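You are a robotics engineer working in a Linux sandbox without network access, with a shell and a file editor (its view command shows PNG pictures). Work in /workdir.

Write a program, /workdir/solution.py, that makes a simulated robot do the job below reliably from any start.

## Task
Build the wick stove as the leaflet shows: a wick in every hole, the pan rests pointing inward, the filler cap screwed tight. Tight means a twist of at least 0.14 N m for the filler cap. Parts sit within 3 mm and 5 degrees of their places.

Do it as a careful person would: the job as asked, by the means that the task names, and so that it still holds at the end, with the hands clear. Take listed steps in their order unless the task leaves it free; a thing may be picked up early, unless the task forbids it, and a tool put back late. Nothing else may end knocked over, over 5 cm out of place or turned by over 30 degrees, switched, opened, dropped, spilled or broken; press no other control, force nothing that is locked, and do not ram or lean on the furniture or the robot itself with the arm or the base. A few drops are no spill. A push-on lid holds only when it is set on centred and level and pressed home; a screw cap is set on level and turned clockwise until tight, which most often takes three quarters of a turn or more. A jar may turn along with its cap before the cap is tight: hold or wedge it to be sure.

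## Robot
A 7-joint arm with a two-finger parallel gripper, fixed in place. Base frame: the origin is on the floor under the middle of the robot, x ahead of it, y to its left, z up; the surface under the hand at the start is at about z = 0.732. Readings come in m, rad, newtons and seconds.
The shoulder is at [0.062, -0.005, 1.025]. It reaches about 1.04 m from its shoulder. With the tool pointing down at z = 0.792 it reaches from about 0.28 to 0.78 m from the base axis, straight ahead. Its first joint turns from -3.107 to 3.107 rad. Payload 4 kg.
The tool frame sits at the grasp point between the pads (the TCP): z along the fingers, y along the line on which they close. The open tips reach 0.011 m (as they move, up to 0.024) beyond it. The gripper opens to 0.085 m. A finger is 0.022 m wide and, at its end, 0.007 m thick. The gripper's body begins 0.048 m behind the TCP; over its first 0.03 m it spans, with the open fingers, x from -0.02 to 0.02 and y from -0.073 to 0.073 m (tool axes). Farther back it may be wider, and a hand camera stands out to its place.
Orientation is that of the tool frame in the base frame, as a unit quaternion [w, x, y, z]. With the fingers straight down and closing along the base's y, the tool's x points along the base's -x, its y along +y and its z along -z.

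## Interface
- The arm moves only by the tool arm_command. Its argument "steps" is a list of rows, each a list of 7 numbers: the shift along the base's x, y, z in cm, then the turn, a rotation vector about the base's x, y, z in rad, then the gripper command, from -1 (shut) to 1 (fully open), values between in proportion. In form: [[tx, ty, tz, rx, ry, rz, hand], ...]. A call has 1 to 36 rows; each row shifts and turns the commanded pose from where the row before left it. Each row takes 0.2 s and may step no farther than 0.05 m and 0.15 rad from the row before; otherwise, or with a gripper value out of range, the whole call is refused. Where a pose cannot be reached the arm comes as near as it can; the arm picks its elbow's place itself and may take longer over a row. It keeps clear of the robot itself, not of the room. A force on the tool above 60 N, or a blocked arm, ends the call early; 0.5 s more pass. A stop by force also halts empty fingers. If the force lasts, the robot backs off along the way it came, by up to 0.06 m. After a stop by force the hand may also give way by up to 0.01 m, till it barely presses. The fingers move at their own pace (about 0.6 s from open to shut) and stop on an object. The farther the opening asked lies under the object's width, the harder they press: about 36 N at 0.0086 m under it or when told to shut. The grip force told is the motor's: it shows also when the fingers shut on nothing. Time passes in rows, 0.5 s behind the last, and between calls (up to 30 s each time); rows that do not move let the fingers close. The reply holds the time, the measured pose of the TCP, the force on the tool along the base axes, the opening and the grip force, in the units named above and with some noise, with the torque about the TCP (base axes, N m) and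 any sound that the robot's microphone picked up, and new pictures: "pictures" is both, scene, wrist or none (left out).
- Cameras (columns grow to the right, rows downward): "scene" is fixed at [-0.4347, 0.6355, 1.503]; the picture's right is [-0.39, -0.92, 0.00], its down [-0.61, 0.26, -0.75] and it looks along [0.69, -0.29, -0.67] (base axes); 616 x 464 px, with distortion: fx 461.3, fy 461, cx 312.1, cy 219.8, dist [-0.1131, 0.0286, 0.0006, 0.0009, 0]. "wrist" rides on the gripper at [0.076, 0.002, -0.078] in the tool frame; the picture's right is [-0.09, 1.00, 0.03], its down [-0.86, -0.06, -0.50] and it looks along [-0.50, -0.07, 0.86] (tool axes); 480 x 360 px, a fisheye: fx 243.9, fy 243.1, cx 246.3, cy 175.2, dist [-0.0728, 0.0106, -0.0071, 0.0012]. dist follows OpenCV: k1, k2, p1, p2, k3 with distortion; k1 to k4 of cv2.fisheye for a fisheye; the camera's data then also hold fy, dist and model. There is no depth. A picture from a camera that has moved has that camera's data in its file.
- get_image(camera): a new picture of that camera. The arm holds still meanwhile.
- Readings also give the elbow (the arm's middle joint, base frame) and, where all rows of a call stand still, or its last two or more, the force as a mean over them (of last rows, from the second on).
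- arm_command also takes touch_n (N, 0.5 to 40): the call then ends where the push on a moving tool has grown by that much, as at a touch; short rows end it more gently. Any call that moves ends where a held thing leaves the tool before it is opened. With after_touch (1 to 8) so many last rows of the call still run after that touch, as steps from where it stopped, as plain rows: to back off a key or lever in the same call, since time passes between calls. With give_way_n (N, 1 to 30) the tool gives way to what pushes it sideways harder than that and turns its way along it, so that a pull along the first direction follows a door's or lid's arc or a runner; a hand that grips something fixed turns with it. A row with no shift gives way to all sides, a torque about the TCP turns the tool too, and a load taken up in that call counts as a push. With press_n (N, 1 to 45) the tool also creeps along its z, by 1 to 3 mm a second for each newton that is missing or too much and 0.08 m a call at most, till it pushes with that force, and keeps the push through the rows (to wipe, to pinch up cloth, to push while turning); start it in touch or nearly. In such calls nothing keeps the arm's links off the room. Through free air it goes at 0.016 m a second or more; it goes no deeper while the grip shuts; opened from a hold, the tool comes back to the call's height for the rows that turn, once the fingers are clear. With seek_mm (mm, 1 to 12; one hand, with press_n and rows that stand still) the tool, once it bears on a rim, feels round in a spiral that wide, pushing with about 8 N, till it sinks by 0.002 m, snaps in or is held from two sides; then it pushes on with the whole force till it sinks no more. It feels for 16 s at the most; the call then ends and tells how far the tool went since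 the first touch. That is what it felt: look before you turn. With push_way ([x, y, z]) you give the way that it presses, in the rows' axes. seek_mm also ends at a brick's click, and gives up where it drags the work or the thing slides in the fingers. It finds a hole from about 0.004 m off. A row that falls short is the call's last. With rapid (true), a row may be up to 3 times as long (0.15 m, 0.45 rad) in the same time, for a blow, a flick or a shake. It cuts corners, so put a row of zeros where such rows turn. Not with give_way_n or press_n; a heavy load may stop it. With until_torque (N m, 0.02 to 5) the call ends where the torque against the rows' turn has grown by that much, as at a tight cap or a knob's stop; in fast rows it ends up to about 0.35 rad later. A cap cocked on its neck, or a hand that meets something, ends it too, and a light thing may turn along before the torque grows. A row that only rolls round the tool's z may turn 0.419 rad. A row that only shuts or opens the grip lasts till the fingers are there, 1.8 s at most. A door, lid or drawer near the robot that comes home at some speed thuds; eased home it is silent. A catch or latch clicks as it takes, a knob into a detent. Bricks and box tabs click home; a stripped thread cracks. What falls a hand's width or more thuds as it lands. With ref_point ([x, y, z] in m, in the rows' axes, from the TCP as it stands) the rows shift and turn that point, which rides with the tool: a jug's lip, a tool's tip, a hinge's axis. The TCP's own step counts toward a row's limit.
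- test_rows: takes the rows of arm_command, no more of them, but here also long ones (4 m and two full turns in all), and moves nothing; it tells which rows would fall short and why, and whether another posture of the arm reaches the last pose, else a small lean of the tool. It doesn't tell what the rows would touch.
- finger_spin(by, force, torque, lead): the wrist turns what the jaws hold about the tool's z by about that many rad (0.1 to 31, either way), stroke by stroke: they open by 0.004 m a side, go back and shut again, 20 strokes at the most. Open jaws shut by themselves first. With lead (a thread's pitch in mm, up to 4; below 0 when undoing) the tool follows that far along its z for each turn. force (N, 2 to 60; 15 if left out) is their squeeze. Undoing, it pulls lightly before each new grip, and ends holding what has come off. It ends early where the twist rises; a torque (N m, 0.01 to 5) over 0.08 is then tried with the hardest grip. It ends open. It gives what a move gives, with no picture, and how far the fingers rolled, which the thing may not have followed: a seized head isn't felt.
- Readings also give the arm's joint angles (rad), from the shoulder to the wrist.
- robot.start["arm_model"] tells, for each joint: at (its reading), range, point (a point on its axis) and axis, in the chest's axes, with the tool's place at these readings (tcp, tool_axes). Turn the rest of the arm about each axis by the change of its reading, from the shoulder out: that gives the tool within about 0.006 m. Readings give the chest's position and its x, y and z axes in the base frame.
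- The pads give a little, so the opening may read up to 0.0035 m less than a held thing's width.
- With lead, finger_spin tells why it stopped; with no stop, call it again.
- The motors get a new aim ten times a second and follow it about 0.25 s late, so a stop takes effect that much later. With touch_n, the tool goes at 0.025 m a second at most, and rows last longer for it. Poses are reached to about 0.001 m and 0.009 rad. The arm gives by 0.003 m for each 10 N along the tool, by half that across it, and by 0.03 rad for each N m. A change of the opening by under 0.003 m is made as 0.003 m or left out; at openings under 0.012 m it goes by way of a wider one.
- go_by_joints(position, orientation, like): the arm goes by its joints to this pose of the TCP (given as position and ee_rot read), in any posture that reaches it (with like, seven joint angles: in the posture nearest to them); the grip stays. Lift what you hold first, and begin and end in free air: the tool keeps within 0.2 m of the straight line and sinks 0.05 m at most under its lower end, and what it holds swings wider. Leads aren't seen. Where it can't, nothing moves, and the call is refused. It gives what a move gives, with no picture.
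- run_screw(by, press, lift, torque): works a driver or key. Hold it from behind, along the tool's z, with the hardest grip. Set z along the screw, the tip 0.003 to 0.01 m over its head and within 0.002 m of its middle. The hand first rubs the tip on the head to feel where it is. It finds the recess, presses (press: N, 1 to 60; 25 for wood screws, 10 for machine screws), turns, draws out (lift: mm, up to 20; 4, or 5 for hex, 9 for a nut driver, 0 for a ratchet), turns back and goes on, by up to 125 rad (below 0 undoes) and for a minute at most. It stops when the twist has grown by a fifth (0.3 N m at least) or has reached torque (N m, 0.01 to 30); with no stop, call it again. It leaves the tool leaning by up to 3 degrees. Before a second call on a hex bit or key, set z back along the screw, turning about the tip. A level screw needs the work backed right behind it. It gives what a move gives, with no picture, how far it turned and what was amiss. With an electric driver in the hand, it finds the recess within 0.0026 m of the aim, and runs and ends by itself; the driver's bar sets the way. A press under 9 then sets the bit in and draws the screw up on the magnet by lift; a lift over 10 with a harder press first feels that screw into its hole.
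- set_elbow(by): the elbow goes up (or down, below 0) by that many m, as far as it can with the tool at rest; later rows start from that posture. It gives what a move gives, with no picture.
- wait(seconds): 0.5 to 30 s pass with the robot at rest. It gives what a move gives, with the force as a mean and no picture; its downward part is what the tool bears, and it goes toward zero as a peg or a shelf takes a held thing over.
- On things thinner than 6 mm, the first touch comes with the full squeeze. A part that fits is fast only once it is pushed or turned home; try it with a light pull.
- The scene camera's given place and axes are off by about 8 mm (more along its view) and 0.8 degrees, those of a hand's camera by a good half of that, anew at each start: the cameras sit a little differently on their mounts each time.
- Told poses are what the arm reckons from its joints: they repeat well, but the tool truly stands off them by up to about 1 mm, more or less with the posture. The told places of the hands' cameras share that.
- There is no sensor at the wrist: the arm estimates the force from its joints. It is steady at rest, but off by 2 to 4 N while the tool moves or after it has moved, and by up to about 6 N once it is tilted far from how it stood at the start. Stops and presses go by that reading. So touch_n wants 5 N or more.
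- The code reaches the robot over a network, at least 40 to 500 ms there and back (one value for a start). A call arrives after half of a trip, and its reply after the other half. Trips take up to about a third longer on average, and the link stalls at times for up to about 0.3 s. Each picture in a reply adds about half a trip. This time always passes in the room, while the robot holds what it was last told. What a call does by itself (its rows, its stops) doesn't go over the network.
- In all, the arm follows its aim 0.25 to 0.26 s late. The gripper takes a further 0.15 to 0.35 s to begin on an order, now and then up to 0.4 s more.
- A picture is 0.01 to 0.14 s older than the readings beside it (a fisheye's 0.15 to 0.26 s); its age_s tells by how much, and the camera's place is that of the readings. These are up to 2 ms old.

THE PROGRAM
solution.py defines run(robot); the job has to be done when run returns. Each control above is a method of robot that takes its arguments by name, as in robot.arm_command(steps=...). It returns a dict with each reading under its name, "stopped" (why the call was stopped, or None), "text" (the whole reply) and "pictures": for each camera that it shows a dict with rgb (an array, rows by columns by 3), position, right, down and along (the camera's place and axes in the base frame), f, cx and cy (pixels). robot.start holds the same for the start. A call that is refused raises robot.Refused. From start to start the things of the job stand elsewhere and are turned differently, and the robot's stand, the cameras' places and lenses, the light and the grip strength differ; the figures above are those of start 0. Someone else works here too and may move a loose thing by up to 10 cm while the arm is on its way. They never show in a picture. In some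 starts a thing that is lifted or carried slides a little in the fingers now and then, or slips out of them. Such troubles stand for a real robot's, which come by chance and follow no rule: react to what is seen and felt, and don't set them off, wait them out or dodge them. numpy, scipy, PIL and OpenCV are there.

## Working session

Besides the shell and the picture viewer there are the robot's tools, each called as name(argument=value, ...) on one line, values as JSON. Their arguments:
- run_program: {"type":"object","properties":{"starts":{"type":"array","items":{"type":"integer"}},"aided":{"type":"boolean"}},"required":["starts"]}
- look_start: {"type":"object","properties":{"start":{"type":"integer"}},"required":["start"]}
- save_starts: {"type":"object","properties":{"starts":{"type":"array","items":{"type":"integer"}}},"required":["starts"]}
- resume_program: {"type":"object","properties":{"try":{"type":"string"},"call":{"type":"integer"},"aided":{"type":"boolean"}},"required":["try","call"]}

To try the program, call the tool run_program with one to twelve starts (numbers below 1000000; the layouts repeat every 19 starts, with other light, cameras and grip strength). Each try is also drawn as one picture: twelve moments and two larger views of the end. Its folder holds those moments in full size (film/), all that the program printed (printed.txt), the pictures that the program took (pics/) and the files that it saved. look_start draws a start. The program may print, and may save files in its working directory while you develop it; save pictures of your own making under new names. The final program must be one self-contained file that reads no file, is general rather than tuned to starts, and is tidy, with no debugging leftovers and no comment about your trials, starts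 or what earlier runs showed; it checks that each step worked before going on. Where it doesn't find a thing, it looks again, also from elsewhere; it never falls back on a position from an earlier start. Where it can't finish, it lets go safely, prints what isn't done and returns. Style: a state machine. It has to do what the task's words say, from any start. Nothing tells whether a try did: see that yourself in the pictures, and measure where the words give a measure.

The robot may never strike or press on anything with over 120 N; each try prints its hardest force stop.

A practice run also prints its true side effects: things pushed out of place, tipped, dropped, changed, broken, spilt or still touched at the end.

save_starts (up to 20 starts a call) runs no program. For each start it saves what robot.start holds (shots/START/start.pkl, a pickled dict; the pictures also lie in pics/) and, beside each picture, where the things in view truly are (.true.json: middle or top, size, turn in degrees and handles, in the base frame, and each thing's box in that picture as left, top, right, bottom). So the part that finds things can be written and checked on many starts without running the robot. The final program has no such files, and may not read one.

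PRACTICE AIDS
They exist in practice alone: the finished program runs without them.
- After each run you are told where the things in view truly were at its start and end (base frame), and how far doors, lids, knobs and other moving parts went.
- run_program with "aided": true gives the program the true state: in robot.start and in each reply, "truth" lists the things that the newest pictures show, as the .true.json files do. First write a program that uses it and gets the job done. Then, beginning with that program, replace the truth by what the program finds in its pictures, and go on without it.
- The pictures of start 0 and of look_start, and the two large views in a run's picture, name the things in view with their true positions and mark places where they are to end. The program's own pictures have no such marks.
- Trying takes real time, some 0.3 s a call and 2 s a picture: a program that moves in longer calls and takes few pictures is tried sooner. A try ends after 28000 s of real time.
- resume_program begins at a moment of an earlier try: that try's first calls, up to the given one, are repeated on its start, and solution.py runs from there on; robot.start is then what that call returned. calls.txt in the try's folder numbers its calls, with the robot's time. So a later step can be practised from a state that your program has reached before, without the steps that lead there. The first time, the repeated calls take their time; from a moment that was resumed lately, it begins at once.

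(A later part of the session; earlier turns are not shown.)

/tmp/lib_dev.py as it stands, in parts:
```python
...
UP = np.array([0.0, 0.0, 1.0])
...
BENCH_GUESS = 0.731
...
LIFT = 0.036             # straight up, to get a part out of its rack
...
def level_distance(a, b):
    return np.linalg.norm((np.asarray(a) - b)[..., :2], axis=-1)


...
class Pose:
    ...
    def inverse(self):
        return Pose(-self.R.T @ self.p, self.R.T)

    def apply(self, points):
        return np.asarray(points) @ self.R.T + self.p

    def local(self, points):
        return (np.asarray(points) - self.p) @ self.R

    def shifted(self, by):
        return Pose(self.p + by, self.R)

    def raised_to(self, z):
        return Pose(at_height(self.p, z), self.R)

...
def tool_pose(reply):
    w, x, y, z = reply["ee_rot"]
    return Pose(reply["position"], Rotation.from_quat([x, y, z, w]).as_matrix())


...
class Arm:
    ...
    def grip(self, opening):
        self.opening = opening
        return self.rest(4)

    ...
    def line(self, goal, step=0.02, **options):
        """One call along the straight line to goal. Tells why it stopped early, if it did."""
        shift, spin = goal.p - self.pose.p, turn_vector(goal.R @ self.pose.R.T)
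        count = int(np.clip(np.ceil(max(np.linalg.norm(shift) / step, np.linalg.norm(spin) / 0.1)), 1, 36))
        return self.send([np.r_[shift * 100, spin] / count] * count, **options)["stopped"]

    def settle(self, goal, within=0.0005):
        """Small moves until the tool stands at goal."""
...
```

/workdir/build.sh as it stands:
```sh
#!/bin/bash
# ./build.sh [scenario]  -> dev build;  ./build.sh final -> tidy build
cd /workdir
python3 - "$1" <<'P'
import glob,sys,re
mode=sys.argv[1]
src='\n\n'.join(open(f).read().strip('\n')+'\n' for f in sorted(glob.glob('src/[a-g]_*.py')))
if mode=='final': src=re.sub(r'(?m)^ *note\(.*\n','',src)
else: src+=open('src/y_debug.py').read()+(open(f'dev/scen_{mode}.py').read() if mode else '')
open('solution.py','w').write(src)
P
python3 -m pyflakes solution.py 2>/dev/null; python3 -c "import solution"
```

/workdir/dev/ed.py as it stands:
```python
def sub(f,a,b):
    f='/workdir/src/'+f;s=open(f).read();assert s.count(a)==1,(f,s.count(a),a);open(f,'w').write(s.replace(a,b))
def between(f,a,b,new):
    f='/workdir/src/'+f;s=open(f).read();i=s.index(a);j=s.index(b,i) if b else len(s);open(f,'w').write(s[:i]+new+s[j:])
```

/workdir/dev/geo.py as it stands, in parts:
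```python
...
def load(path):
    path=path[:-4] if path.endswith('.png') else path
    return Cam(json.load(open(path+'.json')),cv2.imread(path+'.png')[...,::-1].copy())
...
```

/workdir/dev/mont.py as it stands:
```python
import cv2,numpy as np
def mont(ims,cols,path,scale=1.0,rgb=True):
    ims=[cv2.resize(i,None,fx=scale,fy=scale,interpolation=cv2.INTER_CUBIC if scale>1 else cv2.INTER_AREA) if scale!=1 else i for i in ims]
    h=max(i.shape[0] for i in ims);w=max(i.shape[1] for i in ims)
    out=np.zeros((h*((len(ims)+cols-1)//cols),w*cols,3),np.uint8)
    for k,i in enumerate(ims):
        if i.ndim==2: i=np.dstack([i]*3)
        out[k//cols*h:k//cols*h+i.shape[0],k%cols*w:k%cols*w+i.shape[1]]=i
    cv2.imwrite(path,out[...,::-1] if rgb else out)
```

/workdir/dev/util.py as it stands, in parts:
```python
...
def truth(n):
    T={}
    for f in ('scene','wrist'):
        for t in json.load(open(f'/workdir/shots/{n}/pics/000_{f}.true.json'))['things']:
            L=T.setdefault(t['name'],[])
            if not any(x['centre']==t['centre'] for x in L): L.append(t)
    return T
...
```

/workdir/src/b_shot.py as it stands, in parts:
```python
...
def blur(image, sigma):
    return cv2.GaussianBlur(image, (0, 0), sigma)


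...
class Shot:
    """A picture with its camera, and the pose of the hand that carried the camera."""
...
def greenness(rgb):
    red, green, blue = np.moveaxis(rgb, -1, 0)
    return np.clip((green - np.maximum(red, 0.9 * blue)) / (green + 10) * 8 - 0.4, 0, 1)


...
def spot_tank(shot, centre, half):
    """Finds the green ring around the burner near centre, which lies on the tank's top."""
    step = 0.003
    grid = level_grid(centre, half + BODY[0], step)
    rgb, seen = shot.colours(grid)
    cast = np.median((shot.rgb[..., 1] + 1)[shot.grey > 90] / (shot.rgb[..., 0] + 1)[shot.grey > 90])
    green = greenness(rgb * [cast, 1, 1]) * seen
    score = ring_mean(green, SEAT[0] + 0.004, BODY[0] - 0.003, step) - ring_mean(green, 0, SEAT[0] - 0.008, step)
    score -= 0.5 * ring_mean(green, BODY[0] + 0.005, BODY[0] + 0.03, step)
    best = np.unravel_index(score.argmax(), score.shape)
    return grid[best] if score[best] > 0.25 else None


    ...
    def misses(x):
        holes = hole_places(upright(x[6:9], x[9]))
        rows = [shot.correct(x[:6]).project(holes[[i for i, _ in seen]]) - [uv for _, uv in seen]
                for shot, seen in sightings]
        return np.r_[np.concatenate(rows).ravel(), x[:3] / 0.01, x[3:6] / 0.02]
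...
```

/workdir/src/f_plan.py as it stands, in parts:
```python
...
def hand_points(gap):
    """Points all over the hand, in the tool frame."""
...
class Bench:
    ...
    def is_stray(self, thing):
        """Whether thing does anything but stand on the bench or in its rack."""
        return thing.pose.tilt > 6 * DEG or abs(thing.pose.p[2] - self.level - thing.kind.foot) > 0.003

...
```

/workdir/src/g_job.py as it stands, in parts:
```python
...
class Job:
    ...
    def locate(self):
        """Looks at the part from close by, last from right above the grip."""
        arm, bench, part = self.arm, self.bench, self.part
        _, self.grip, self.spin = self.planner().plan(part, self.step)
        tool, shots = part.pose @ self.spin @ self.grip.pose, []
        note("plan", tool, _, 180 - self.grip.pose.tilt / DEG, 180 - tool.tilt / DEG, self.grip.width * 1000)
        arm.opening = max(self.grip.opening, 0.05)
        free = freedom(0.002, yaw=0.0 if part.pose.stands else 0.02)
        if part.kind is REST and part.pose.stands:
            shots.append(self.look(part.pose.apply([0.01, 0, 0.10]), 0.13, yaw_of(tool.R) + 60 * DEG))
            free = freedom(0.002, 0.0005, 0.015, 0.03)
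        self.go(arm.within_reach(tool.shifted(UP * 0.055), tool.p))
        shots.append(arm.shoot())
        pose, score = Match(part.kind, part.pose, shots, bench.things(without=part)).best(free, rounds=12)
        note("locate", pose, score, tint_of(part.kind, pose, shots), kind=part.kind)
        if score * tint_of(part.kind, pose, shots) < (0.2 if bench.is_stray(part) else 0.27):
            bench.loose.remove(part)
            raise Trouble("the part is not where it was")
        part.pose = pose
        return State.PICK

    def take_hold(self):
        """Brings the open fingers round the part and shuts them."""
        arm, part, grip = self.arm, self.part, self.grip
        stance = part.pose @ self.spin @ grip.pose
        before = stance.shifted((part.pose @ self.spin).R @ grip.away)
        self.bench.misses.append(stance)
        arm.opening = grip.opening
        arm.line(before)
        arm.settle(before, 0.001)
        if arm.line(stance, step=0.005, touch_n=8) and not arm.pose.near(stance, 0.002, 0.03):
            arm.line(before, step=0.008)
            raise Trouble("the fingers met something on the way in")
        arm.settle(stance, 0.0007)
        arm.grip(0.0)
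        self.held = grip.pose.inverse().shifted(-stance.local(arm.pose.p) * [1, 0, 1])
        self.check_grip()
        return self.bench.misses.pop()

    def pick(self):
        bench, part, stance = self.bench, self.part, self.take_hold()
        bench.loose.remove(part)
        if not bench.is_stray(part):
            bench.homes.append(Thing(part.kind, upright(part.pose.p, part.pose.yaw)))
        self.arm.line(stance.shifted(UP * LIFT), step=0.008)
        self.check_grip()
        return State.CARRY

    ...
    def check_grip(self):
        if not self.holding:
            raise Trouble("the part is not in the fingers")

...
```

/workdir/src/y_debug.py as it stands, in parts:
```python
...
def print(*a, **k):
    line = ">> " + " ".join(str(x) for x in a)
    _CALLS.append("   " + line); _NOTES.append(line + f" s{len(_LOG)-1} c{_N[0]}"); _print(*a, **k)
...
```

```bash
cd /workdir; grep -E "^(59[1-9]|25[2-9]|26[01]) " runs/019_start101/trace.txt | cut -c1-190; grep -E "^(7[4-9]) " runs/019_start110/trace.txt | cut -c1-190
```

```text
252 t542.1 send/follow/go/straighten [0.3545, 0.4501, 0.9659] F[0.7, 1.9, 1.4] T[-0.32, 0.32, 0.04] gap 0.0601 j7 0.628 
253 t543.5 send/line/take_hold/straighten [0.3535, 0.4487, 0.9543] F[0.3, 0.4, 1.1] T[-0.12, -0.09, 0.07] gap 0.022 j7 0.632 
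254 t544.4 send/line/settle/take_hold/straighten [0.3528, 0.4506, 0.9535] F[0.6, 0.9, 1.1] T[-0.04, -0.05, 0.07] gap 0.022 j7 0.628 
255 t546.9 send/line/take_hold/straighten [0.3549, 0.4487, 0.9123] F[-0.5, 0.2, 2.0] T[-0.11, -0.13, 0.37] gap 0.022 j7 0.627 
256 t548.8 send/rest/grip/take_hold/straighten [0.3548, 0.4488, 0.9117] F[-0.34, 1.47, 1.76] T[-0.31, -0.09, 0.28] gap 0.0048 j7 0.627 
257 t549.7 send/line/settle/straighten [0.3587, 0.4466, 0.9118] F[-0.3, 1.5, 1.4] T[-0.44, -0.03, -0.07] gap 0.0048 j7 0.667 
258 t550.7 send/line/release [0.3587, 0.4466, 0.9138] F[0.3, 2.4, -0.2] T[-0.39, 0.01, -0.08] gap 0.0048 j7 0.667 
259 t552.6 send/rest/grip/release [0.3586, 0.4467, 0.9137] F[0.31, 2.55, 0.44] T[-0.36, 0.0, -0.08] gap 0.0179 j7 0.667 
260 t554.5 send/line/release [0.3586, 0.4465, 0.9557] F[0.1, 1.0, 0.4] T[-0.19, -0.24, -0.24] gap 0.0179 j7 0.663 
261 t556.1 send/follow/go/look/inspect [0.3598, 0.4264, 1.0241] F[-0.4, 1.1, 1.2] T[-0.26, 0.0, 0.08] gap 0.0608 j7 0.682 
591 t1329.6 send/follow/go/straighten [0.3375, 0.4474, 0.9676] F[-1.0, 0.5, 1.1] T[-0.12, -0.21, -0.09] gap 0.0605 j7 0.468 
592 t1331.0 send/line/take_hold/straighten [0.3369, 0.4463, 0.9546] F[0.1, 0.5, 1.4] T[-0.2, -0.27, 0.04] gap 0.0224 j7 0.475 
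593 t1331.9 send/line/settle/take_hold/straighten [0.3361, 0.4476, 0.9533] F[-0.2, 0.8, 2.4] T[-0.3, -0.18, 0.0] gap 0.0224 j7 0.464 
594 t1334.4 send/line/take_hold/straighten [0.3392, 0.4476, 0.9132] F[1.1, 0.2, 2.4] T[-0.12, -0.2, -0.01] gap 0.0224 j7 0.45 
595 t1335.3 send/line/settle/take_hold/straighten [0.339, 0.4464, 0.9125] F[2.7, 2.2, 2.3] T[-0.25, -0.21, -0.03] gap 0.0227 j7 0.463 
596 t1336.2 send/line/settle/take_hold/straighten [0.3385, 0.4463, 0.9126] F[4.3, 1.5, 3.1] T[-0.26, -0.27, 0.03] gap 0.0227 j7 0.463 
597 t1342.5 send/rest/grip/take_hold/straighten [0.3373, 0.4464, 0.9146] F[0.84, -0.46, 5.49] T[0.03, -0.37, -0.26] gap 0.0112 j7 0.461 
598 t1343.6 send/rest/recover [0.3374, 0.4464, 0.9146] F[0.58, -0.68, 5.77] T[0.04, -0.36, -0.3] gap 0.0112 j7 0.461 
599 t1345.7 send/rest/grip/recover [0.3375, 0.4463, 0.9146] F[-1.29, -0.36, 1.69] T[0.14, -0.33, -0.12] gap 0.0192 j7 0.459 
74 t153.6 send/rest/shoot/_shoot2/locate [0.3346, 0.7419, 0.9364] F[0.2, -0.53, 0.24] T[-0.02, -0.11, 0.01] gap 0.0745 j7 0.204 
75 t155.0 send/line/take_hold/pick [0.3358, 0.7427, 0.9105] F[-1.4, -0.6, 0.4] T[0.04, -0.23, -0.01] gap 0.0745 j7 0.166 
76 t156.9 send/line/take_hold/pick [0.3348, 0.7425, 0.8818] F[0.4, -0.9, 0.6] T[0.04, 0.06, 0.13] gap 0.0745 j7 0.157 
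77 t158.8 send/rest/grip/take_hold/pick [0.3346, 0.7424, 0.8818] F[0.04, -0.71, 0.17] T[0.03, 0.0, 0.11] gap 0.0581 j7 0.164 
78 t161.0 send/line/pick [0.3346, 0.7428, 0.9167] F[-0.3, -0.2, -0.5] T[-0.08, -0.06, 0.03] gap 0.0 j7 0.164 stopped in row 5: the held thing left the tool; the commanded pose is now the mea
79 t162.2 send/rest/recover [0.3347, 0.7428, 0.9168] F[-0.2, -0.67, -0.34] T[-0.04, -0.04, 0.03] gap 0.0 j7 0.164 
```

```bash
cd /workdir/dev; export OMP_NUM_THREADS=1; python3 - <<'P'
from ed import *
between('g_job.py','''        arm.settle(stance, 0.0007)
        arm.grip(0.0)''','''        bench.loose.remove(part)
        if not bench.is_stray(part):''','''        arm.settle(stance, 0.0007)
        spare = stance.apply(hand_points(grip.opening))[:, 2].min() - self.bench.level
        if spare < 0.002:    # only a touch tells the bench's height well enough for so low a grip
            arm.line(stance.shifted(-UP * 0.006), step=0.001, touch_n=6)
            stance = stance.raised_to(arm.pose.p[2] + spare)
        arm.grip(0.0)
        self.held = grip.pose.inverse().shifted(-stance.local(arm.pose.p) * [1, 0, 1])
        self.check_grip()
        self.bench.misses.pop()

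    def pick(self):
        bench, part = self.bench, self.part
        self.take_hold()
''')
sub('g_job.py','self.arm.line(stance.shifted(UP * LIFT), step=0.008)','self.arm.line((part.pose @ self.spin @ self.grip.pose).shifted(UP * LIFT), step=0.008)')
P
cd ..; ./build.sh
```

```text
(no output)
```

save_starts(starts=[200,201,202,203,204,205,206,207,208,209,210,211,212,213,214,215,216,217,218,219])

```text
shots/200: start.pkl, pics/000_scene.true.json, pics/000_wrist.true.json
shots/201: start.pkl, pics/000_scene.true.json, pics/000_wrist.true.json
shots/202: start.pkl, pics/000_scene.true.json, pics/000_wrist.true.json
shots/203: start.pkl, pics/000_scene.true.json, pics/000_wrist.true.json
shots/204: start.pkl, pics/000_scene.true.json, pics/000_wrist.true.json
shots/205: start.pkl, pics/000_scene.true.json, pics/000_wrist.true.json
shots/206: start.pkl, pics/000_scene.true.json, pics/000_wrist.true.json
shots/207: start.pkl, pics/000_scene.true.json, pics/000_wrist.true.json
shots/208: start.pkl, pics/000_scene.true.json, pics/000_wrist.true.json
shots/209: start.pkl, pics/000_scene.true.json, pics/000_wrist.true.json
shots/210: start.pkl, pics/000_scene.true.json, pics/000_wrist.true.json
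shots/211: start.pkl, pics/000_scene.true.json, pics/000_wrist.true.json
shots/212: start.pkl, pics/000_scene.true.json, pics/000_wrist.true.json
shots/213: start.pkl, pics/000_scene.true.json, pics/000_wrist.true.json
shots/214: start.pkl, pics/000_scene.true.json, pics/000_wrist.true.json
shots/215: start.pkl, pics/000_scene.true.json, pics/000_wrist.true.json
shots/216: start.pkl, pics/000_scene.true.json, pics/000_wrist.true.json
shots/217: start.pkl, pics/000_scene.true.json, pics/000_wrist.true.json
shots/218: start.pkl, pics/000_scene.true.json, pics/000_wrist.true.json
shots/219: start.pkl, pics/000_scene.true.json, pics/000_wrist.true.json
```

save_starts(starts=[220,221,222,223,224,225,226,227,228,229,230,231,232,233,234,235,236,237,238,239])

```text
shots/220: start.pkl, pics/000_scene.true.json, pics/000_wrist.true.json
shots/221: start.pkl, pics/000_scene.true.json, pics/000_wrist.true.json
shots/222: start.pkl, pics/000_scene.true.json, pics/000_wrist.true.json
shots/223: start.pkl, pics/000_scene.true.json, pics/000_wrist.true.json
shots/224: start.pkl, pics/000_scene.true.json, pics/000_wrist.true.json
shots/225: start.pkl, pics/000_scene.true.json, pics/000_wrist.true.json
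shots/226: start.pkl, pics/000_scene.true.json, pics/000_wrist.true.json
shots/227: start.pkl, pics/000_scene.true.json, pics/000_wrist.true.json
shots/228: start.pkl, pics/000_scene.true.json, pics/000_wrist.true.json
shots/229: start.pkl, pics/000_scene.true.json, pics/000_wrist.true.json
shots/230: start.pkl, pics/000_scene.true.json, pics/000_wrist.true.json
shots/231: start.pkl, pics/000_scene.true.json, pics/000_wrist.true.json
shots/232: start.pkl, pics/000_scene.true.json, pics/000_wrist.true.json
shots/233: start.pkl, pics/000_scene.true.json, pics/000_wrist.true.json
shots/234: start.pkl, pics/000_scene.true.json, pics/000_wrist.true.json
shots/235: start.pkl, pics/000_scene.true.json, pics/000_wrist.true.json
shots/236: start.pkl, pics/000_scene.true.json, pics/000_wrist.true.json
shots/237: start.pkl, pics/000_scene.true.json, pics/000_wrist.true.json
shots/238: start.pkl, pics/000_scene.true.json, pics/000_wrist.true.json
shots/239: start.pkl, pics/000_scene.true.json, pics/000_wrist.true.json
```

save_starts(starts=[240,241,242,243,244,245,246,247,248,249,250,251,252,253,254,255,256,257,258,259])

```text
shots/240: start.pkl, pics/000_scene.true.json, pics/000_wrist.true.json
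shots/241: start.pkl, pics/000_scene.true.json, pics/000_wrist.true.json
shots/242: start.pkl, pics/000_scene.true.json, pics/000_wrist.true.json
shots/243: start.pkl, pics/000_scene.true.json, pics/000_wrist.true.json
shots/244: start.pkl, pics/000_scene.true.json, pics/000_wrist.true.json
shots/245: start.pkl, pics/000_scene.true.json, pics/000_wrist.true.json
shots/246: start.pkl, pics/000_scene.true.json, pics/000_wrist.true.json
shots/247: start.pkl, pics/000_scene.true.json, pics/000_wrist.true.json
shots/248: start.pkl, pics/000_scene.true.json, pics/000_wrist.true.json
shots/249: start.pkl, pics/000_scene.true.json, pics/000_wrist.true.json
shots/250: start.pkl, pics/000_scene.true.json, pics/000_wrist.true.json
shots/251: start.pkl, pics/000_scene.true.json, pics/000_wrist.true.json
shots/252: start.pkl, pics/000_scene.true.json, pics/000_wrist.true.json
shots/253: start.pkl, pics/000_scene.true.json, pics/000_wrist.true.json
shots/254: start.pkl, pics/000_scene.true.json, pics/000_wrist.true.json
shots/255: start.pkl, pics/000_scene.true.json, pics/000_wrist.true.json
shots/256: start.pkl, pics/000_scene.true.json, pics/000_wrist.true.json
shots/257: start.pkl, pics/000_scene.true.json, pics/000_wrist.true.json
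shots/258: start.pkl, pics/000_scene.true.json, pics/000_wrist.true.json
shots/259: start.pkl, pics/000_scene.true.json, pics/000_wrist.true.json
```

save_starts(starts=[260,261,262,263,264,265,266,267,268,269,270,271,272,273,274,275,276,277,278,279])

```text
shots/260: start.pkl, pics/000_scene.true.json, pics/000_wrist.true.json
shots/261: start.pkl, pics/000_scene.true.json, pics/000_wrist.true.json
shots/262: start.pkl, pics/000_scene.true.json, pics/000_wrist.true.json
shots/263: start.pkl, pics/000_scene.true.json, pics/000_wrist.true.json
shots/264: start.pkl, pics/000_scene.true.json, pics/000_wrist.true.json
shots/265: start.pkl, pics/000_scene.true.json, pics/000_wrist.true.json
shots/266: start.pkl, pics/000_scene.true.json, pics/000_wrist.true.json
shots/267: start.pkl, pics/000_scene.true.json, pics/000_wrist.true.json
shots/268: start.pkl, pics/000_scene.true.json, pics/000_wrist.true.json
shots/269: start.pkl, pics/000_scene.true.json, pics/000_wrist.true.json
shots/270: start.pkl, pics/000_scene.true.json, pics/000_wrist.true.json
shots/271: start.pkl, pics/000_scene.true.json, pics/000_wrist.true.json
shots/272: start.pkl, pics/000_scene.true.json, pics/000_wrist.true.json
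shots/273: start.pkl, pics/000_scene.true.json, pics/000_wrist.true.json
shots/274: start.pkl, pics/000_scene.true.json, pics/000_wrist.true.json
shots/275: start.pkl, pics/000_scene.true.json, pics/000_wrist.true.json
shots/276: start.pkl, pics/000_scene.true.json, pics/000_wrist.true.json
shots/277: start.pkl, pics/000_scene.true.json, pics/000_wrist.true.json
shots/278: start.pkl, pics/000_scene.true.json, pics/000_wrist.true.json
shots/279: start.pkl, pics/000_scene.true.json, pics/000_wrist.true.json
```

save_starts(starts=[280,281,282,283,284,285,286,287,288,289,290,291,292,293,294,295,296,297,298,101])

```text
shots/280: start.pkl, pics/000_scene.true.json, pics/000_wrist.true.json
shots/281: start.pkl, pics/000_scene.true.json, pics/000_wrist.true.json
shots/282: start.pkl, pics/000_scene.true.json, pics/000_wrist.true.json
shots/283: start.pkl, pics/000_scene.true.json, pics/000_wrist.true.json
shots/284: start.pkl, pics/000_scene.true.json, pics/000_wrist.true.json
shots/285: start.pkl, pics/000_scene.true.json, pics/000_wrist.true.json
shots/286: start.pkl, pics/000_scene.true.json, pics/000_wrist.true.json
shots/287: start.pkl, pics/000_scene.true.json, pics/000_wrist.true.json
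shots/288: start.pkl, pics/000_scene.true.json, pics/000_wrist.true.json
shots/289: start.pkl, pics/000_scene.true.json, pics/000_wrist.true.json
shots/290: start.pkl, pics/000_scene.true.json, pics/000_wrist.true.json
shots/291: start.pkl, pics/000_scene.true.json, pics/000_wrist.true.json
shots/292: start.pkl, pics/000_scene.true.json, pics/000_wrist.true.json
shots/293: start.pkl, pics/000_scene.true.json, pics/000_wrist.true.json
shots/294: start.pkl, pics/000_scene.true.json, pics/000_wrist.true.json
shots/295: start.pkl, pics/000_scene.true.json, pics/000_wrist.true.json
shots/296: start.pkl, pics/000_scene.true.json, pics/000_wrist.true.json
shots/297: start.pkl, pics/000_scene.true.json, pics/000_wrist.true.json
shots/298: start.pkl, pics/000_scene.true.json, pics/000_wrist.true.json
shots/101: start.pkl, pics/000_scene.true.json, pics/000_wrist.true.json
```

```bash
cd /workdir/dev; export OMP_NUM_THREADS=1; cat > t64.py <<'P'
from util import *
rows=[]
for f in glob.glob('../shots/*/start.pkl'):
    n=int(f.split('/')[2]);st=pickle.load(open(f,'rb'));s=Shot(st['pictures']['wrist'],tool_pose(st),st['finger_gap']);sc=Shot(st['pictures']['scene'])
    m=(s.clear>0)&(s.grey>np.percentile(s.grey[s.clear>0],40));c=np.median(s.rgb[m],0)
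    noise=np.median(np.abs(s.grey-blur(s.grey,1.0))[m]);g=np.hypot(cv2.Sobel(s.grey,-1,1,0),cv2.Sobel(s.grey,-1,0,1));g2=np.hypot(cv2.Sobel(blur(s.grey,1.5),-1,1,0),cv2.Sobel(blur(s.grey,1.5),-1,0,1))
    sharp=np.percentile(g[s.clear>0],99.5)/np.percentile(g2[s.clear>0],99.5)
    T=truth(n).get('stove tank');sp=spot_tank(sc,np.array([0.06,0,BENCH_GUESS+0.05]),0.9)
    err=-1 if T is None else 999 if sp is None else level_distance(sp,T[0]['centre'])*1000
    rows.append([n,c[1]/c[0],c[2]/c[1],s.grey_level,noise,sharp,(s.rgb.max(2)[s.clear>0]>250).mean(),s.focal[0],err])
R=np.array(rows)
for k,nm in enumerate('G/R B/G level noise sharp sat f err'.split(),1):
    o=np.argsort(R[:,k]);print(nm,'med %.2f'%np.median(R[:,k]),' '.join('%.2f(%d)'%(R[i,k],R[i,0]) for i in [*o[:4],*o[-4:]]))
P
python3 t64.py
```

```text
G/R med 0.93 0.78(211) 0.80(297) 0.80(7) 0.82(207) 1.04(8) 1.07(290) 1.07(256) 1.13(101)
B/G med 0.85 0.67(238) 0.68(284) 0.71(240) 0.73(16) 0.96(228) 0.96(0) 0.97(4) 0.99(216)
level med 141.67 88.00(213) 90.67(225) 104.67(17) 106.33(242) 197.00(266) 200.67(280) 207.33(289) 235.00(257)
noise med 1.14 0.50(257) 0.63(241) 0.65(213) 0.66(2) 1.53(223) 1.54(217) 1.59(221) 1.63(227)
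sharp med 1.77 1.47(2) 1.48(270) 1.49(269) 1.50(8) 2.16(5) 2.18(278) 2.18(204) 2.21(252)
sat med 0.00 0.00(219) 0.00(3) 0.00(256) 0.00(248) 0.20(275) 0.23(243) 0.35(280) 0.57(257)
f med 252.90 225.90(11) 229.70(276) 232.00(10) 232.20(249) 267.90(264) 269.20(297) 273.80(263) 277.00(15)
err med 13.34 1.41(266) 1.41(226) 2.24(271) 3.61(251) 37.22(282) 38.01(220) 41.23(236) 48.85(241)
```

```bash
cd /workdir/dev; python3 - <<'P'
from ed import *
sub('b_shot.py','''    cast = np.median((shot.rgb[..., 1] + 1)[shot.grey > 90] / (shot.rgb[..., 0] + 1)[shot.grey > 90])
    green = greenness(rgb * [cast, 1, 1]) * seen
''','''    bright = shot.rgb[shot.grey >= shot.grey_level] + 1
    green = greenness(rgb * [np.median(bright[:, 1] / bright[:, 0]), 1, 1]) * seen
''')
P
cd ..; ./build.sh
```

```text
(no output)
```

run_program(starts=[101,257,280,213,238,211,227,270,243,225])

```text
start 101: the program ran to its end; ended at 1131 s after 585 calls; force stops 0; side effects: none; picture: runs/026_start101/film.png
truly, at the start (base frame, m): stove tank middle [0.376, 0.546, 0.77], turned -42.0 degrees; stove wick middle [0.003, 0.621, 0.765], turned 112.0 degrees; stove wick middle [0.029, 0.591, 0.765], turned 105.0 degrees; stove wick middle [0.054, 0.56, 0.765], turned 75.0 degrees; stove wick middle [0.08, 0.529, 0.765], turned -35.0 degrees; stove wick middle [0.037, 0.649, 0.765], turned 62.0 degrees; stove wick middle [0.063, 0.619, 0.765], turned -55.0 degrees; stove wick middle [0.088, 0.588, 0.765], turned -57.0 degrees; stove wick middle [0.114, 0.557, 0.765], turned -38.0 degrees; wide flame sleeve middle [0.291, 0.777, 0.773], turned 17.0 degrees; narrow flame sleeve middle [0.056, 0.775, 0.775], turned 27.0 degrees; wind shield middle [0.483, 0.238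, 0.778], turned -174.0 degrees; flame spreader middle [0.212, 0.62, 0.743], turned 26.0 degrees; pan rest middle [0.642, 0.416, 0.807], turned -180.0 degrees; pan rest middle [0.642, 0.361, 0.807], turned -180.0 degrees; pan rest middle [0.642, 0.306, 0.807], turned -180.0 degrees
truly, at the end (base frame, m): stove tank middle [0.377, 0.547, 0.77], turned -42.0 degrees; stove wick middle [0.351, 0.571, 0.801], turned 72.0 degrees; stove wick middle [0.401, 0.574, 0.801], turned 77.0 degrees; stove wick middle [0.342, 0.544, 0.801], turned 49.0 degrees; stove wick middle [0.414, 0.549, 0.801], turned -100.0 degrees; wide flame sleeve middle [0.378, 0.546, 0.833], turned 7.0 degrees; narrow flame sleeve middle [0.377, 0.547, 0.845], turned 0.0 degrees; wind shield middle [0.377, 0.547, 0.83], turned -156.0 degrees; flame spreader middle [0.378, 0.547, 0.895], turned -31.0 degrees; pan rest middle [0.306, 0.562, 0.854], turned 168.0 degrees; pan rest middle [0.399, 0.478, 0.853], turned -72.0 degrees; pan rest middle [0.426, 0.6, 0.853], turned 48.0 degrees; filler cap middle [0.313, 0.476, 0.792], turned 105.0 degrees; leaflet middle [0.625, 0.736, 0.863], turned -42.0 degrees; slotted block middle [0.618, 0.359, 0.746], turned -90.0 degrees
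The stove is built.

start 257: the program ran to its end; ended at 1044 s after 515 calls; force stops 0; side effects: none; picture: runs/026_start257/film.png
truly, at the start (base frame, m): stove tank middle [0.39, 0.393, 0.772], turned -31.0 degrees; stove wick middle [0.005, 0.47, 0.767], turned 103.0 degrees; stove wick middle [0.04, 0.45, 0.767], turned -156.0 degrees; stove wick middle [0.075, 0.43, 0.767], turned 158.0 degrees; stove wick middle [0.11, 0.41, 0.767], turned 105.0 degrees; stove wick middle [0.027, 0.508, 0.767], turned 131.0 degrees; stove wick middle [0.062, 0.488, 0.767], turned 178.0 degrees; stove wick middle [0.097, 0.468, 0.767], turned 81.0 degrees; stove wick middle [0.131, 0.449, 0.767], turned -44.0 degrees; wide flame sleeve middle [0.474, 0.118, 0.774], turned 146.0 degrees; narrow flame sleeve middle [0.138, 0.63, 0.777], turned -62.0 degrees; wind shield middle [0.22, 0.544, 0.779], turned -15.0 degrees; flame spreader middle [0.199, 0.332, 0.744], turned 159.0 degrees; pan rest middle [0.67, 0.235, 0.809], turned 117.0 degrees; pan rest middle [0.621, 0.21, 0.809], turned 117.0 degrees; pan rest middle [0.572, 0.185, 0.809], turned 117.0 degrees
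truly, at the end (base frame, m): stove tank middle [0.391, 0.394, 0.772], turned -31.0 degrees; stove wick middle [0.356, 0.385, 0.803], turned 130.0 degrees; stove wick middle [0.36, 0.413, 0.803], turned 102.0 degrees; stove wick middle [0.426, 0.403, 0.803], turned 15.0 degrees; wide flame sleeve middle [0.391, 0.393, 0.834], turned 175.0 degrees; narrow flame sleeve middle [0.391, 0.394, 0.847], turned -123.0 degrees; wind shield middle [0.39, 0.394, 0.831], turned -31.0 degrees; flame spreader middle [0.391, 0.394, 0.896], turned 127.0 degrees; pan rest middle [0.318, 0.395, 0.855], turned 179.0 degrees; pan rest middle [0.426, 0.33, 0.855], turned -61.0 degrees; pan rest middle [0.431, 0.456, 0.855], turned 59.0 degrees; filler cap middle [0.341, 0.313, 0.794], turned 159.0 degrees; leaflet middle [0.508, 0.7, 0.865], turned -47.0 degrees; slotted block middle [0.61, 0.23, 0.748], turned -153.0 degrees
The stove is built.

start 280: the program ran to its end; ended at 861 s after 480 calls; force stops 0; side effects: none; picture: runs/026_start280/film.png
truly, at the start (base frame, m): stove tank middle [0.317, 0.481, 0.768], turned -57.0 degrees; stove wick middle [-0.063, 0.546, 0.763], turned 49.0 degrees; stove wick middle [-0.028, 0.526, 0.763], turned 177.0 degrees; stove wick middle [0.006, 0.505, 0.763], turned 54.0 degrees; stove wick middle [0.04, 0.484, 0.763], turned -51.0 degrees; stove wick middle [-0.04, 0.584, 0.763], turned -3.0 degrees; stove wick middle [-0.006, 0.563, 0.763], turned -153.0 degrees; stove wick middle [0.028, 0.543, 0.763], turned -57.0 degrees; stove wick middle [0.063, 0.522, 0.763], turned -66.0 degrees; wide flame sleeve middle [0.105, 0.624, 0.77], turned 118.0 degrees; narrow flame sleeve middle [0.201, 0.774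, 0.773], turned -162.0 degrees; wind shield middle [0.377, 0.213, 0.775], turned -138.0 degrees; flame spreader middle [0.136, 0.395, 0.74], turned -61.0 degrees; pan rest middle [0.595, 0.273, 0.805], turned 21.0 degrees; pan rest middle [0.575, 0.324, 0.805], turned 21.0 degrees; pan rest middle [0.555, 0.375, 0.805], turned 21.0 degrees
truly, at the end (base frame, m): stove tank middle [0.317, 0.481, 0.768], turned -57.0 degrees; stove wick middle [0.282, 0.489, 0.799], turned -29.0 degrees; stove wick middle [0.298, 0.512, 0.799], turned 104.0 degrees; wide flame sleeve middle [0.318, 0.481, 0.83], turned 91.0 degrees; narrow flame sleeve middle [0.317, 0.482, 0.843], turned -173.0 degrees; wind shield middle [0.317, 0.482, 0.827], turned -119.0 degrees; flame spreader middle [0.317, 0.481, 0.892], turned -72.0 degrees; pan rest middle [0.251, 0.515, 0.851], turned 153.0 degrees; pan rest middle [0.379, 0.521, 0.851], turned 33.0 degrees; pan rest middle [0.321, 0.407, 0.851], turned -87.0 degrees; filler cap middle [0.238, 0.429, 0.79], turned -3.0 degrees; leaflet middle [0.568, 0.673, 0.86], turned -41.0 degrees; slotted block middle [0.596, 0.332, 0.744], turned 111.0 degrees
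The stove is built.

start 213: the program ran to its end; ended at 1009 s after 594 calls; force stops 0; side effects: none; picture: runs/026_start213/film.png
truly, at the start (base frame, m): stove tank middle [0.477, 0.569, 0.768], turned -52.0 degrees; stove wick middle [0.144, 0.647, 0.763], turned -127.0 degrees; stove wick middle [0.16, 0.61, 0.763], turned 118.0 degrees; stove wick middle [0.176, 0.573, 0.763], turned -134.0 degrees; stove wick middle [0.192, 0.537, 0.763], turned -63.0 degrees; stove wick middle [0.185, 0.664, 0.763], turned 163.0 degrees; stove wick middle [0.201, 0.627, 0.763], turned -154.0 degrees; stove wick middle [0.217, 0.591, 0.763], turned 86.0 degrees; stove wick middle [0.233, 0.554, 0.763], turned 147.0 degrees; wide flame sleeve middle [0.087, 0.743, 0.77], turned 175.0 degrees; narrow flame sleeve middle [0.257, 0.782, 0.773], turned 171.0 degrees; wind shield middle [0.614, 0.399, 0.775], turned -66.0 degrees; flame spreader middle [0.299, 0.379, 0.74], turned 52.0 degrees; pan rest middle [0.512, 0.317, 0.805], turned -118.0 degrees; pan rest middle [0.561, 0.292, 0.805], turned -118.0 degrees; pan rest middle [0.61, 0.266, 0.805], turned -118.0 degrees
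truly, at the end (base frame, m): stove tank middle [0.478, 0.569, 0.768], turned -53.0 degrees; stove wick middle [0.456, 0.598, 0.799], turned -180.0 degrees; stove wick middle [0.5, 0.541, 0.799], turned -157.0 degrees; stove wick middle [0.442, 0.574, 0.799], turned 154.0 degrees; wide flame sleeve middle [0.478, 0.569, 0.83], turned 166.0 degrees; narrow flame sleeve middle [0.477, 0.569, 0.843], turned 149.0 degrees; wind shield middle [0.477, 0.569, 0.827], turned 2.0 degrees; flame spreader middle [0.478, 0.57, 0.892], turned 43.0 degrees; pan rest middle [0.537, 0.614, 0.851], turned 37.0 degrees; pan rest middle [0.41, 0.598, 0.851], turned 157.0 degrees; pan rest middle [0.487, 0.498, 0.851], turned -83.0 degrees; filler cap middle [0.402, 0.512, 0.79], turned -29.0 degrees; slotted block middle [0.552, 0.27, 0.744], turned -28.0 degrees; leaflet middle [0.649, 0.788, 0.861], turned -40.0 degrees; small palm oil bottle middle [0.675, 0.169, 0.786], turned -31.0 degrees
The stove is built.

start 238: the program ran to its end; ended at 1098 s after 528 calls; force stops 0; side effects: none; picture: runs/026_start238/film.png
truly, at the start (base frame, m): stove tank middle [0.391, 0.393, 0.772], turned -31.0 degrees; stove wick middle [0.005, 0.47, 0.767], turned 103.0 degrees; stove wick middle [0.04, 0.45, 0.767], turned -156.0 degrees; stove wick middle [0.075, 0.43, 0.767], turned 158.0 degrees; stove wick middle [0.11, 0.41, 0.767], turned 105.0 degrees; stove wick middle [0.027, 0.508, 0.767], turned 131.0 degrees; stove wick middle [0.062, 0.488, 0.767], turned 178.0 degrees; stove wick middle [0.097, 0.468, 0.767], turned 81.0 degrees; stove wick middle [0.132, 0.449, 0.767], turned -44.0 degrees; wide flame sleeve middle [0.474, 0.118, 0.774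], turned 146.0 degrees; narrow flame sleeve middle [0.138, 0.629, 0.777], turned -62.0 degrees; wind shield middle [0.22, 0.544, 0.779], turned -15.0 degrees; flame spreader middle [0.199, 0.332, 0.744], turned 159.0 degrees; pan rest middle [0.67, 0.234, 0.809], turned 117.0 degrees; pan rest middle [0.621, 0.21, 0.809], turned 117.0 degrees; pan rest middle [0.572, 0.185, 0.809], turned 117.0 degrees
truly, at the end (base frame, m): stove tank middle [0.393, 0.393, 0.772], turned -32.0 degrees; stove wick middle [0.358, 0.384, 0.803], turned 167.0 degrees; stove wick middle [0.362, 0.412, 0.803], turned 86.0 degrees; stove wick middle [0.428, 0.401, 0.803], turned -11.0 degrees; wide flame sleeve middle [0.392, 0.392, 0.834], turned -112.0 degrees; narrow flame sleeve middle [0.392, 0.393, 0.847], turned -122.0 degrees; wind shield middle [0.392, 0.394, 0.831], turned -32.0 degrees; flame spreader middle [0.392, 0.393, 0.896], turned 136.0 degrees; pan rest middle [0.432, 0.455, 0.855], turned 58.0 degrees; pan rest middle [0.427, 0.329, 0.855], turned -62.0 degrees; pan rest middle [0.319, 0.395, 0.855], turned 178.0 degrees; filler cap middle [0.342, 0.312, 0.794], turned 160.0 degrees; leaflet middle [0.508, 0.7, 0.865], turned -47.0 degrees; slotted block middle [0.607, 0.229, 0.748], turned -153.0 degrees
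The stove is built.

start 211: the program ran to its end; ended at 976 s after 513 calls; force stops 0; side effects: none; picture: runs/026_start211/film.png
truly, at the start (base frame, m): stove tank middle [0.507, 0.511, 0.77], turned -42.0 degrees; stove wick middle [0.135, 0.649, 0.765], turned -63.0 degrees; stove wick middle [0.165, 0.622, 0.765], turned -33.0 degrees; stove wick middle [0.194, 0.595, 0.765], turned -74.0 degrees; stove wick middle [0.224, 0.568, 0.765], turned 57.0 degrees; stove wick middle [0.165, 0.681, 0.765], turned -89.0 degrees; stove wick middle [0.194, 0.655, 0.765], turned -113.0 degrees; stove wick middle [0.224, 0.628, 0.765], turned -104.0 degrees; stove wick middle [0.254, 0.601, 0.765], turned 133.0 degrees; wide flame sleeve middle [0.313, 0.695, 0.773], turned 153.0 degrees; narrow flame sleeve middle [0.425, 0.725, 0.775], turned 64.0 degrees; wind shield middle [0.708, 0.373, 0.778], turned 34.0 degrees; flame spreader middle [0.373, 0.344, 0.743], turned 54.0 degrees; pan rest middle [0.553, 0.26, 0.807], turned -129.0 degrees; pan rest middle [0.596, 0.225, 0.807], turned -129.0 degrees; pan rest middle [0.639, 0.19, 0.807], turned -129.0 degrees
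truly, at the end (base frame, m): stove tank middle [0.508, 0.511, 0.77], turned -42.0 degrees; stove wick middle [0.535, 0.487, 0.801], turned -91.0 degrees; stove wick middle [0.471, 0.51, 0.801], turned -87.0 degrees; stove wick middle [0.481, 0.536, 0.801], turned 157.0 degrees; wide flame sleeve middle [0.508, 0.511, 0.833], turned 155.0 degrees; narrow flame sleeve middle [0.508, 0.512, 0.845], turned 52.0 degrees; wind shield middle [0.507, 0.511, 0.83], turned 6.0 degrees; flame spreader middle [0.508, 0.512, 0.895], turned 56.0 degrees; pan rest middle [0.557, 0.565, 0.854], turned 48.0 degrees; pan rest middle [0.53, 0.44, 0.854], turned -72.0 degrees; pan rest middle [0.437, 0.526, 0.853], turned 168.0 degrees; filler cap middle [0.444, 0.441, 0.792], turned -179.0 degrees; slotted block middle [0.581, 0.207, 0.746], turned -39.0 degrees; leaflet middle [0.742, 0.688, 0.863], turned -45.0 degrees; small palm oil bottle middle [0.79, 0.203, 0.788], turned -10.0 degrees; small palm oil bottle middle [0.848, 0.266, 0.788], turned 25.0 degrees
The stove is built.

start 227: the program ran to its end; ended at 904 s after 510 calls; force stops 0; side effects: none; picture: runs/026_start227/film.png
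truly, at the start (base frame, m): stove tank middle [0.421, 0.434, 0.763], turned -155.0 degrees; stove wick middle [0.145, 0.543, 0.758], turned -91.0 degrees; stove wick middle [0.164, 0.507, 0.758], turned -135.0 degrees; stove wick middle [0.182, 0.472, 0.758], turned 25.0 degrees; stove wick middle [0.201, 0.437, 0.758], turned -69.0 degrees; stove wick middle [0.184, 0.563, 0.758], turned 109.0 degrees; stove wick middle [0.203, 0.528, 0.758], turned -50.0 degrees; stove wick middle [0.221, 0.492, 0.758], turned -34.0 degrees; stove wick middle [0.24, 0.457, 0.758], turned 154.0 degrees; wide flame sleeve middle [0.255, 0.748, 0.766], turned 14.0 degrees; narrow flame sleeve middle [0.356, 0.622, 0.768], turned -41.0 degrees; wind shield middle [0.607, 0.212, 0.771], turned -155.0 degrees; flame spreader middle [0.2, 0.323, 0.736], turned 24.0 degrees; pan rest middle [0.38, 0.182, 0.8], turned -128.0 degrees; pan rest middle [0.423, 0.148, 0.8], turned -127.0 degrees; pan rest middle [0.467, 0.114, 0.8], turned -128.0 degrees
truly, at the end (base frame, m): stove tank middle [0.421, 0.433, 0.763], turned -155.0 degrees; stove wick middle [0.454, 0.448, 0.794], turned -95.0 degrees; stove wick middle [0.434, 0.467, 0.794], turned 30.0 degrees; stove wick middle [0.409, 0.399, 0.794], turned -69.0 degrees; wide flame sleeve middle [0.421, 0.434, 0.826], turned -6.0 degrees; narrow flame sleeve middle [0.422, 0.433, 0.838], turned -46.0 degrees; wind shield middle [0.421, 0.433, 0.823], turned -129.0 degrees; flame spreader middle [0.422, 0.433, 0.888], turned 20.0 degrees; pan rest middle [0.453, 0.366, 0.847], turned -65.0 degrees; pan rest middle [0.349, 0.44, 0.846], turned 175.0 degrees; pan rest middle [0.463, 0.493, 0.847], turned 55.0 degrees; filler cap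 middle [0.38, 0.519, 0.786], turned 67.0 degrees; slotted block middle [0.41, 0.129, 0.739], turned -38.0 degrees; leaflet middle [0.639, 0.59, 0.856], turned -54.0 degrees; wick block middle [0.192, 0.5, 0.74], turned -62.0 degrees
pan rest 2, seat: the part has slid in the fingers
The stove is built.

start 270: the program ran to its end; ended at 1163 s after 575 calls; force stops 0; side effects: none; picture: runs/026_start270/film.png
truly, at the start (base frame, m): stove tank middle [0.477, 0.569, 0.768], turned -52.0 degrees; stove wick middle [0.144, 0.647, 0.763], turned -127.0 degrees; stove wick middle [0.16, 0.61, 0.763], turned 118.0 degrees; stove wick middle [0.176, 0.573, 0.763], turned -134.0 degrees; stove wick middle [0.192, 0.537, 0.763], turned -63.0 degrees; stove wick middle [0.185, 0.664, 0.763], turned 163.0 degrees; stove wick middle [0.201, 0.627, 0.763], turned -154.0 degrees; stove wick middle [0.217, 0.591, 0.763], turned 86.0 degrees; stove wick middle [0.233, 0.554, 0.763], turned 147.0 degrees; wide flame sleeve middle [0.087, 0.743, 0.77], turned 175.0 degrees; narrow flame sleeve middle [0.257, 0.782, 0.773], turned 171.0 degrees; wind shield middle [0.614, 0.399, 0.775], turned -66.0 degrees; flame spreader middle [0.299, 0.379, 0.74], turned 52.0 degrees; pan rest middle [0.512, 0.317, 0.805], turned -118.0 degrees; pan rest middle [0.561, 0.292, 0.805], turned -118.0 degrees; pan rest middle [0.61, 0.266, 0.805], turned -118.0 degrees
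truly, at the end (base frame, m): stove tank middle [0.477, 0.57, 0.768], turned -53.0 degrees; stove wick middle [0.456, 0.599, 0.799], turned 167.0 degrees; stove wick middle [0.5, 0.541, 0.799], turned -138.0 degrees; stove wick middle [0.442, 0.575, 0.799], turned 155.0 degrees; stove wick middle [0.514, 0.565, 0.799], turned 93.0 degrees; wide flame sleeve middle [0.478, 0.57, 0.83], turned 166.0 degrees; narrow flame sleeve middle [0.478, 0.57, 0.843], turned 148.0 degrees; wind shield middle [0.478, 0.57, 0.827], turned 16.0 degrees; flame spreader middle [0.478, 0.57, 0.892], turned 44.0 degrees; pan rest middle [0.536, 0.614, 0.851], turned 37.0 degrees; pan rest middle [0.41, 0.598, 0.851], turned 157.0 degrees; pan rest middle [0.487, 0.497, 0.851], turned -83.0 degrees; filler cap middle [0.402, 0.512, 0.79], turned -26.0 degrees; slotted block middle [0.552, 0.27, 0.744], turned -27.0 degrees; leaflet middle [0.649, 0.788, 0.861], turned -40.0 degrees; small palm oil bottle middle [0.675, 0.169, 0.786], turned -31.0 degrees
wick 5, seat: the part has swung in the fingers
pan rest 3, seat: the part has slid in the fingers
The stove is built.

start 243: the program ran to its end; ended at 1724 s after 973 calls; force stops 0; side effects: none; picture: runs/026_start243/film.png
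truly, at the start (base frame, m): stove tank middle [0.363, 0.471, 0.776], turned -48.0 degrees; stove wick middle [0.018, 0.504, 0.771], turned 111.0 degrees; stove wick middle [0.05, 0.479, 0.771], turned 169.0 degrees; stove wick middle [0.082, 0.455, 0.771], turned 62.0 degrees; stove wick middle [0.113, 0.431, 0.771], turned -57.0 degrees; stove wick middle [0.045, 0.539, 0.771], turned -115.0 degrees; stove wick middle [0.077, 0.514, 0.771], turned 75.0 degrees; stove wick middle [0.108, 0.49, 0.771], turned -4.0 degrees; stove wick middle [0.14, 0.466, 0.771], turned 100.0 degrees; wide flame sleeve middle [0.643, 0.332, 0.779], turned -69.0 degrees; narrow flame sleeve middle [0.041, 0.73, 0.781], turned -81.0 degrees; wind shield middle [0.491, 0.181, 0.784], turned 125.0 degrees; flame spreader middle [-0.01, 0.633, 0.749], turned 13.0 degrees; pan rest middle [0.332, 0.745, 0.813], turned 175.0 degrees; pan rest middle [0.327, 0.69, 0.813], turned 175.0 degrees; pan rest middle [0.322, 0.635, 0.813], turned 175.0 degrees
truly, at the end (base frame, m): stove tank middle [0.364, 0.472, 0.776], turned -48.0 degrees; stove wick middle [0.337, 0.448, 0.807], turned -121.0 degrees; stove wick middle [0.392, 0.497, 0.807], turned -61.0 degrees; wide flame sleeve middle [0.365, 0.472, 0.839], turned -41.0 degrees; narrow flame sleeve middle [0.364, 0.473, 0.851], turned -113.0 degrees; wind shield middle [0.365, 0.472, 0.836], turned 146.0 degrees; flame spreader middle [0.364, 0.473, 0.901], turned -20.0 degrees; pan rest middle [0.38, 0.4, 0.86], turned -78.0 degrees; pan rest middle [0.418, 0.522, 0.86], turned 42.0 degrees; pan rest middle [0.293, 0.495, 0.86], turned 162.0 degrees; filler cap middle [0.294, 0.408, 0.799], turned -42.0 degrees; wick block middle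 [0.079, 0.485, 0.753], turned -38.0 degrees; slotted block middle [0.304, 0.691, 0.752], turned -95.0 degrees; leaflet middle [0.623, 0.613, 0.869], turned -33.0 degrees
wind shield, pick: the part is not in the fingers
pan rest 3, inspect: the part is not to be seen in its place
pan rest 3, inspect: the part is not to be seen in its place
pan rest 3, seat: the part has slid in the fingers
pan rest 1, seat: the part does not go in
The stove is built.

start 225: the program ran to its end; ended at 2352 s after 1019 calls; force stops 3, the hardest at 75 N; side effects: none; picture: runs/026_start225/film.png
truly, at the start (base frame, m): stove tank middle [0.5, 0.35, 0.771], turned -37.0 degrees; stove wick middle [0.148, 0.507, 0.766], turned 149.0 degrees; stove wick middle [0.168, 0.473, 0.766], turned 138.0 degrees; stove wick middle [0.189, 0.438, 0.766], turned 112.0 degrees; stove wick middle [0.209, 0.404, 0.766], turned 163.0 degrees; stove wick middle [0.186, 0.53, 0.766], turned -178.0 degrees; stove wick middle [0.206, 0.495, 0.766], turned -66.0 degrees; stove wick middle [0.227, 0.461, 0.766], turned 19.0 degrees; stove wick middle [0.247, 0.427, 0.766], turned 21.0 degrees; wide flame sleeve middle [0.732, 0.186, 0.774], turned 16.0 degrees; narrow flame sleeve middle [0.267, 0.615, 0.776], turned -39.0 degrees; wind shield middle [0.38, 0.593, 0.779], turned -147.0 degrees; flame spreader middle [0.318, 0.315, 0.744], turned -53.0 degrees; pan rest middle [0.481, 0.116, 0.808], turned -94.0 degrees; pan rest middle [0.536, 0.112, 0.808], turned -94.0 degrees; pan rest middle [0.591, 0.108, 0.808], turned -94.0 degrees
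truly, at the end (base frame, m): stove tank middle [0.481, 0.36, 0.771], turned -32.0 degrees; stove wick middle [0.473, 0.395, 0.802], turned 72.0 degrees; stove wick middle [0.517, 0.368, 0.802], turned 121.0 degrees; stove wick middle [0.49, 0.325, 0.802], turned 12.0 degrees; stove wick middle [0.463, 0.329, 0.802], turned 145.0 degrees; stove wick middle [0.446, 0.352, 0.802], turned -165.0 degrees; stove wick middle [0.451, 0.378, 0.802], turned -114.0 degrees; stove wick middle [0.5, 0.39, 0.802], turned 15.0 degrees; stove wick middle [0.511, 0.34, 0.802], turned -47.0 degrees; wide flame sleeve middle [0.847, 0.27, 0.78], turned -68.0 degrees; narrow flame sleeve middle [0.267, 0.615, 0.776], turned -39.0 degrees; wind shield middle [0.38, 0.593, 0.779], turned -147.0 degrees; flame spreader middle [0.318, 0.315, 0.744], turned -53.0 degrees; pan rest middle [0.481, 0.116, 0.808], turned -94.0 degrees; pan rest middle [0.536, 0.112, 0.808], turned -94.0 degrees; pan rest middle [0.591, 0.108, 0.808], turned -94.0 degrees
wide sleeve, carry: the arm was stopped: stopped in row 8: the held thing left the tool; the commanded pose is now the measured one
wide sleeve, pick: the part is not in the fingers
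wide sleeve, pick: the part is not in the fingers
wide sleeve, pick: the part is not in the fingers
wide sleeve, pick: the part is not in the fingers
wide sleeve, pick: the fingers met something on the way in
wide sleeve, pick: the part is not in the fingers
wide sleeve, pick: the part is not in the fingers
wide sleeve, pick: the part is not in the fingers
wide sleeve, pick: the part is not in the fingers
wide sleeve, pick: the part is not in the fingers
wide sleeve, pick: the part is not in the fingers
wide sleeve, pick: the part is not in the fingers
wide sleeve, pick: the part is not in the fingers
wide sleeve, pick: the arm was stopped: stopped in row 4: the force on the tool passed its limit at 75 N (the readings are from after the stop); the commanded pose is now the measured one
wide sleeve, pick: the part is not in the fingers
Not done: wide sleeve, narrow sleeve, flame spreader, wind shield, pan rest 1, pan rest 2, pan rest 3
```

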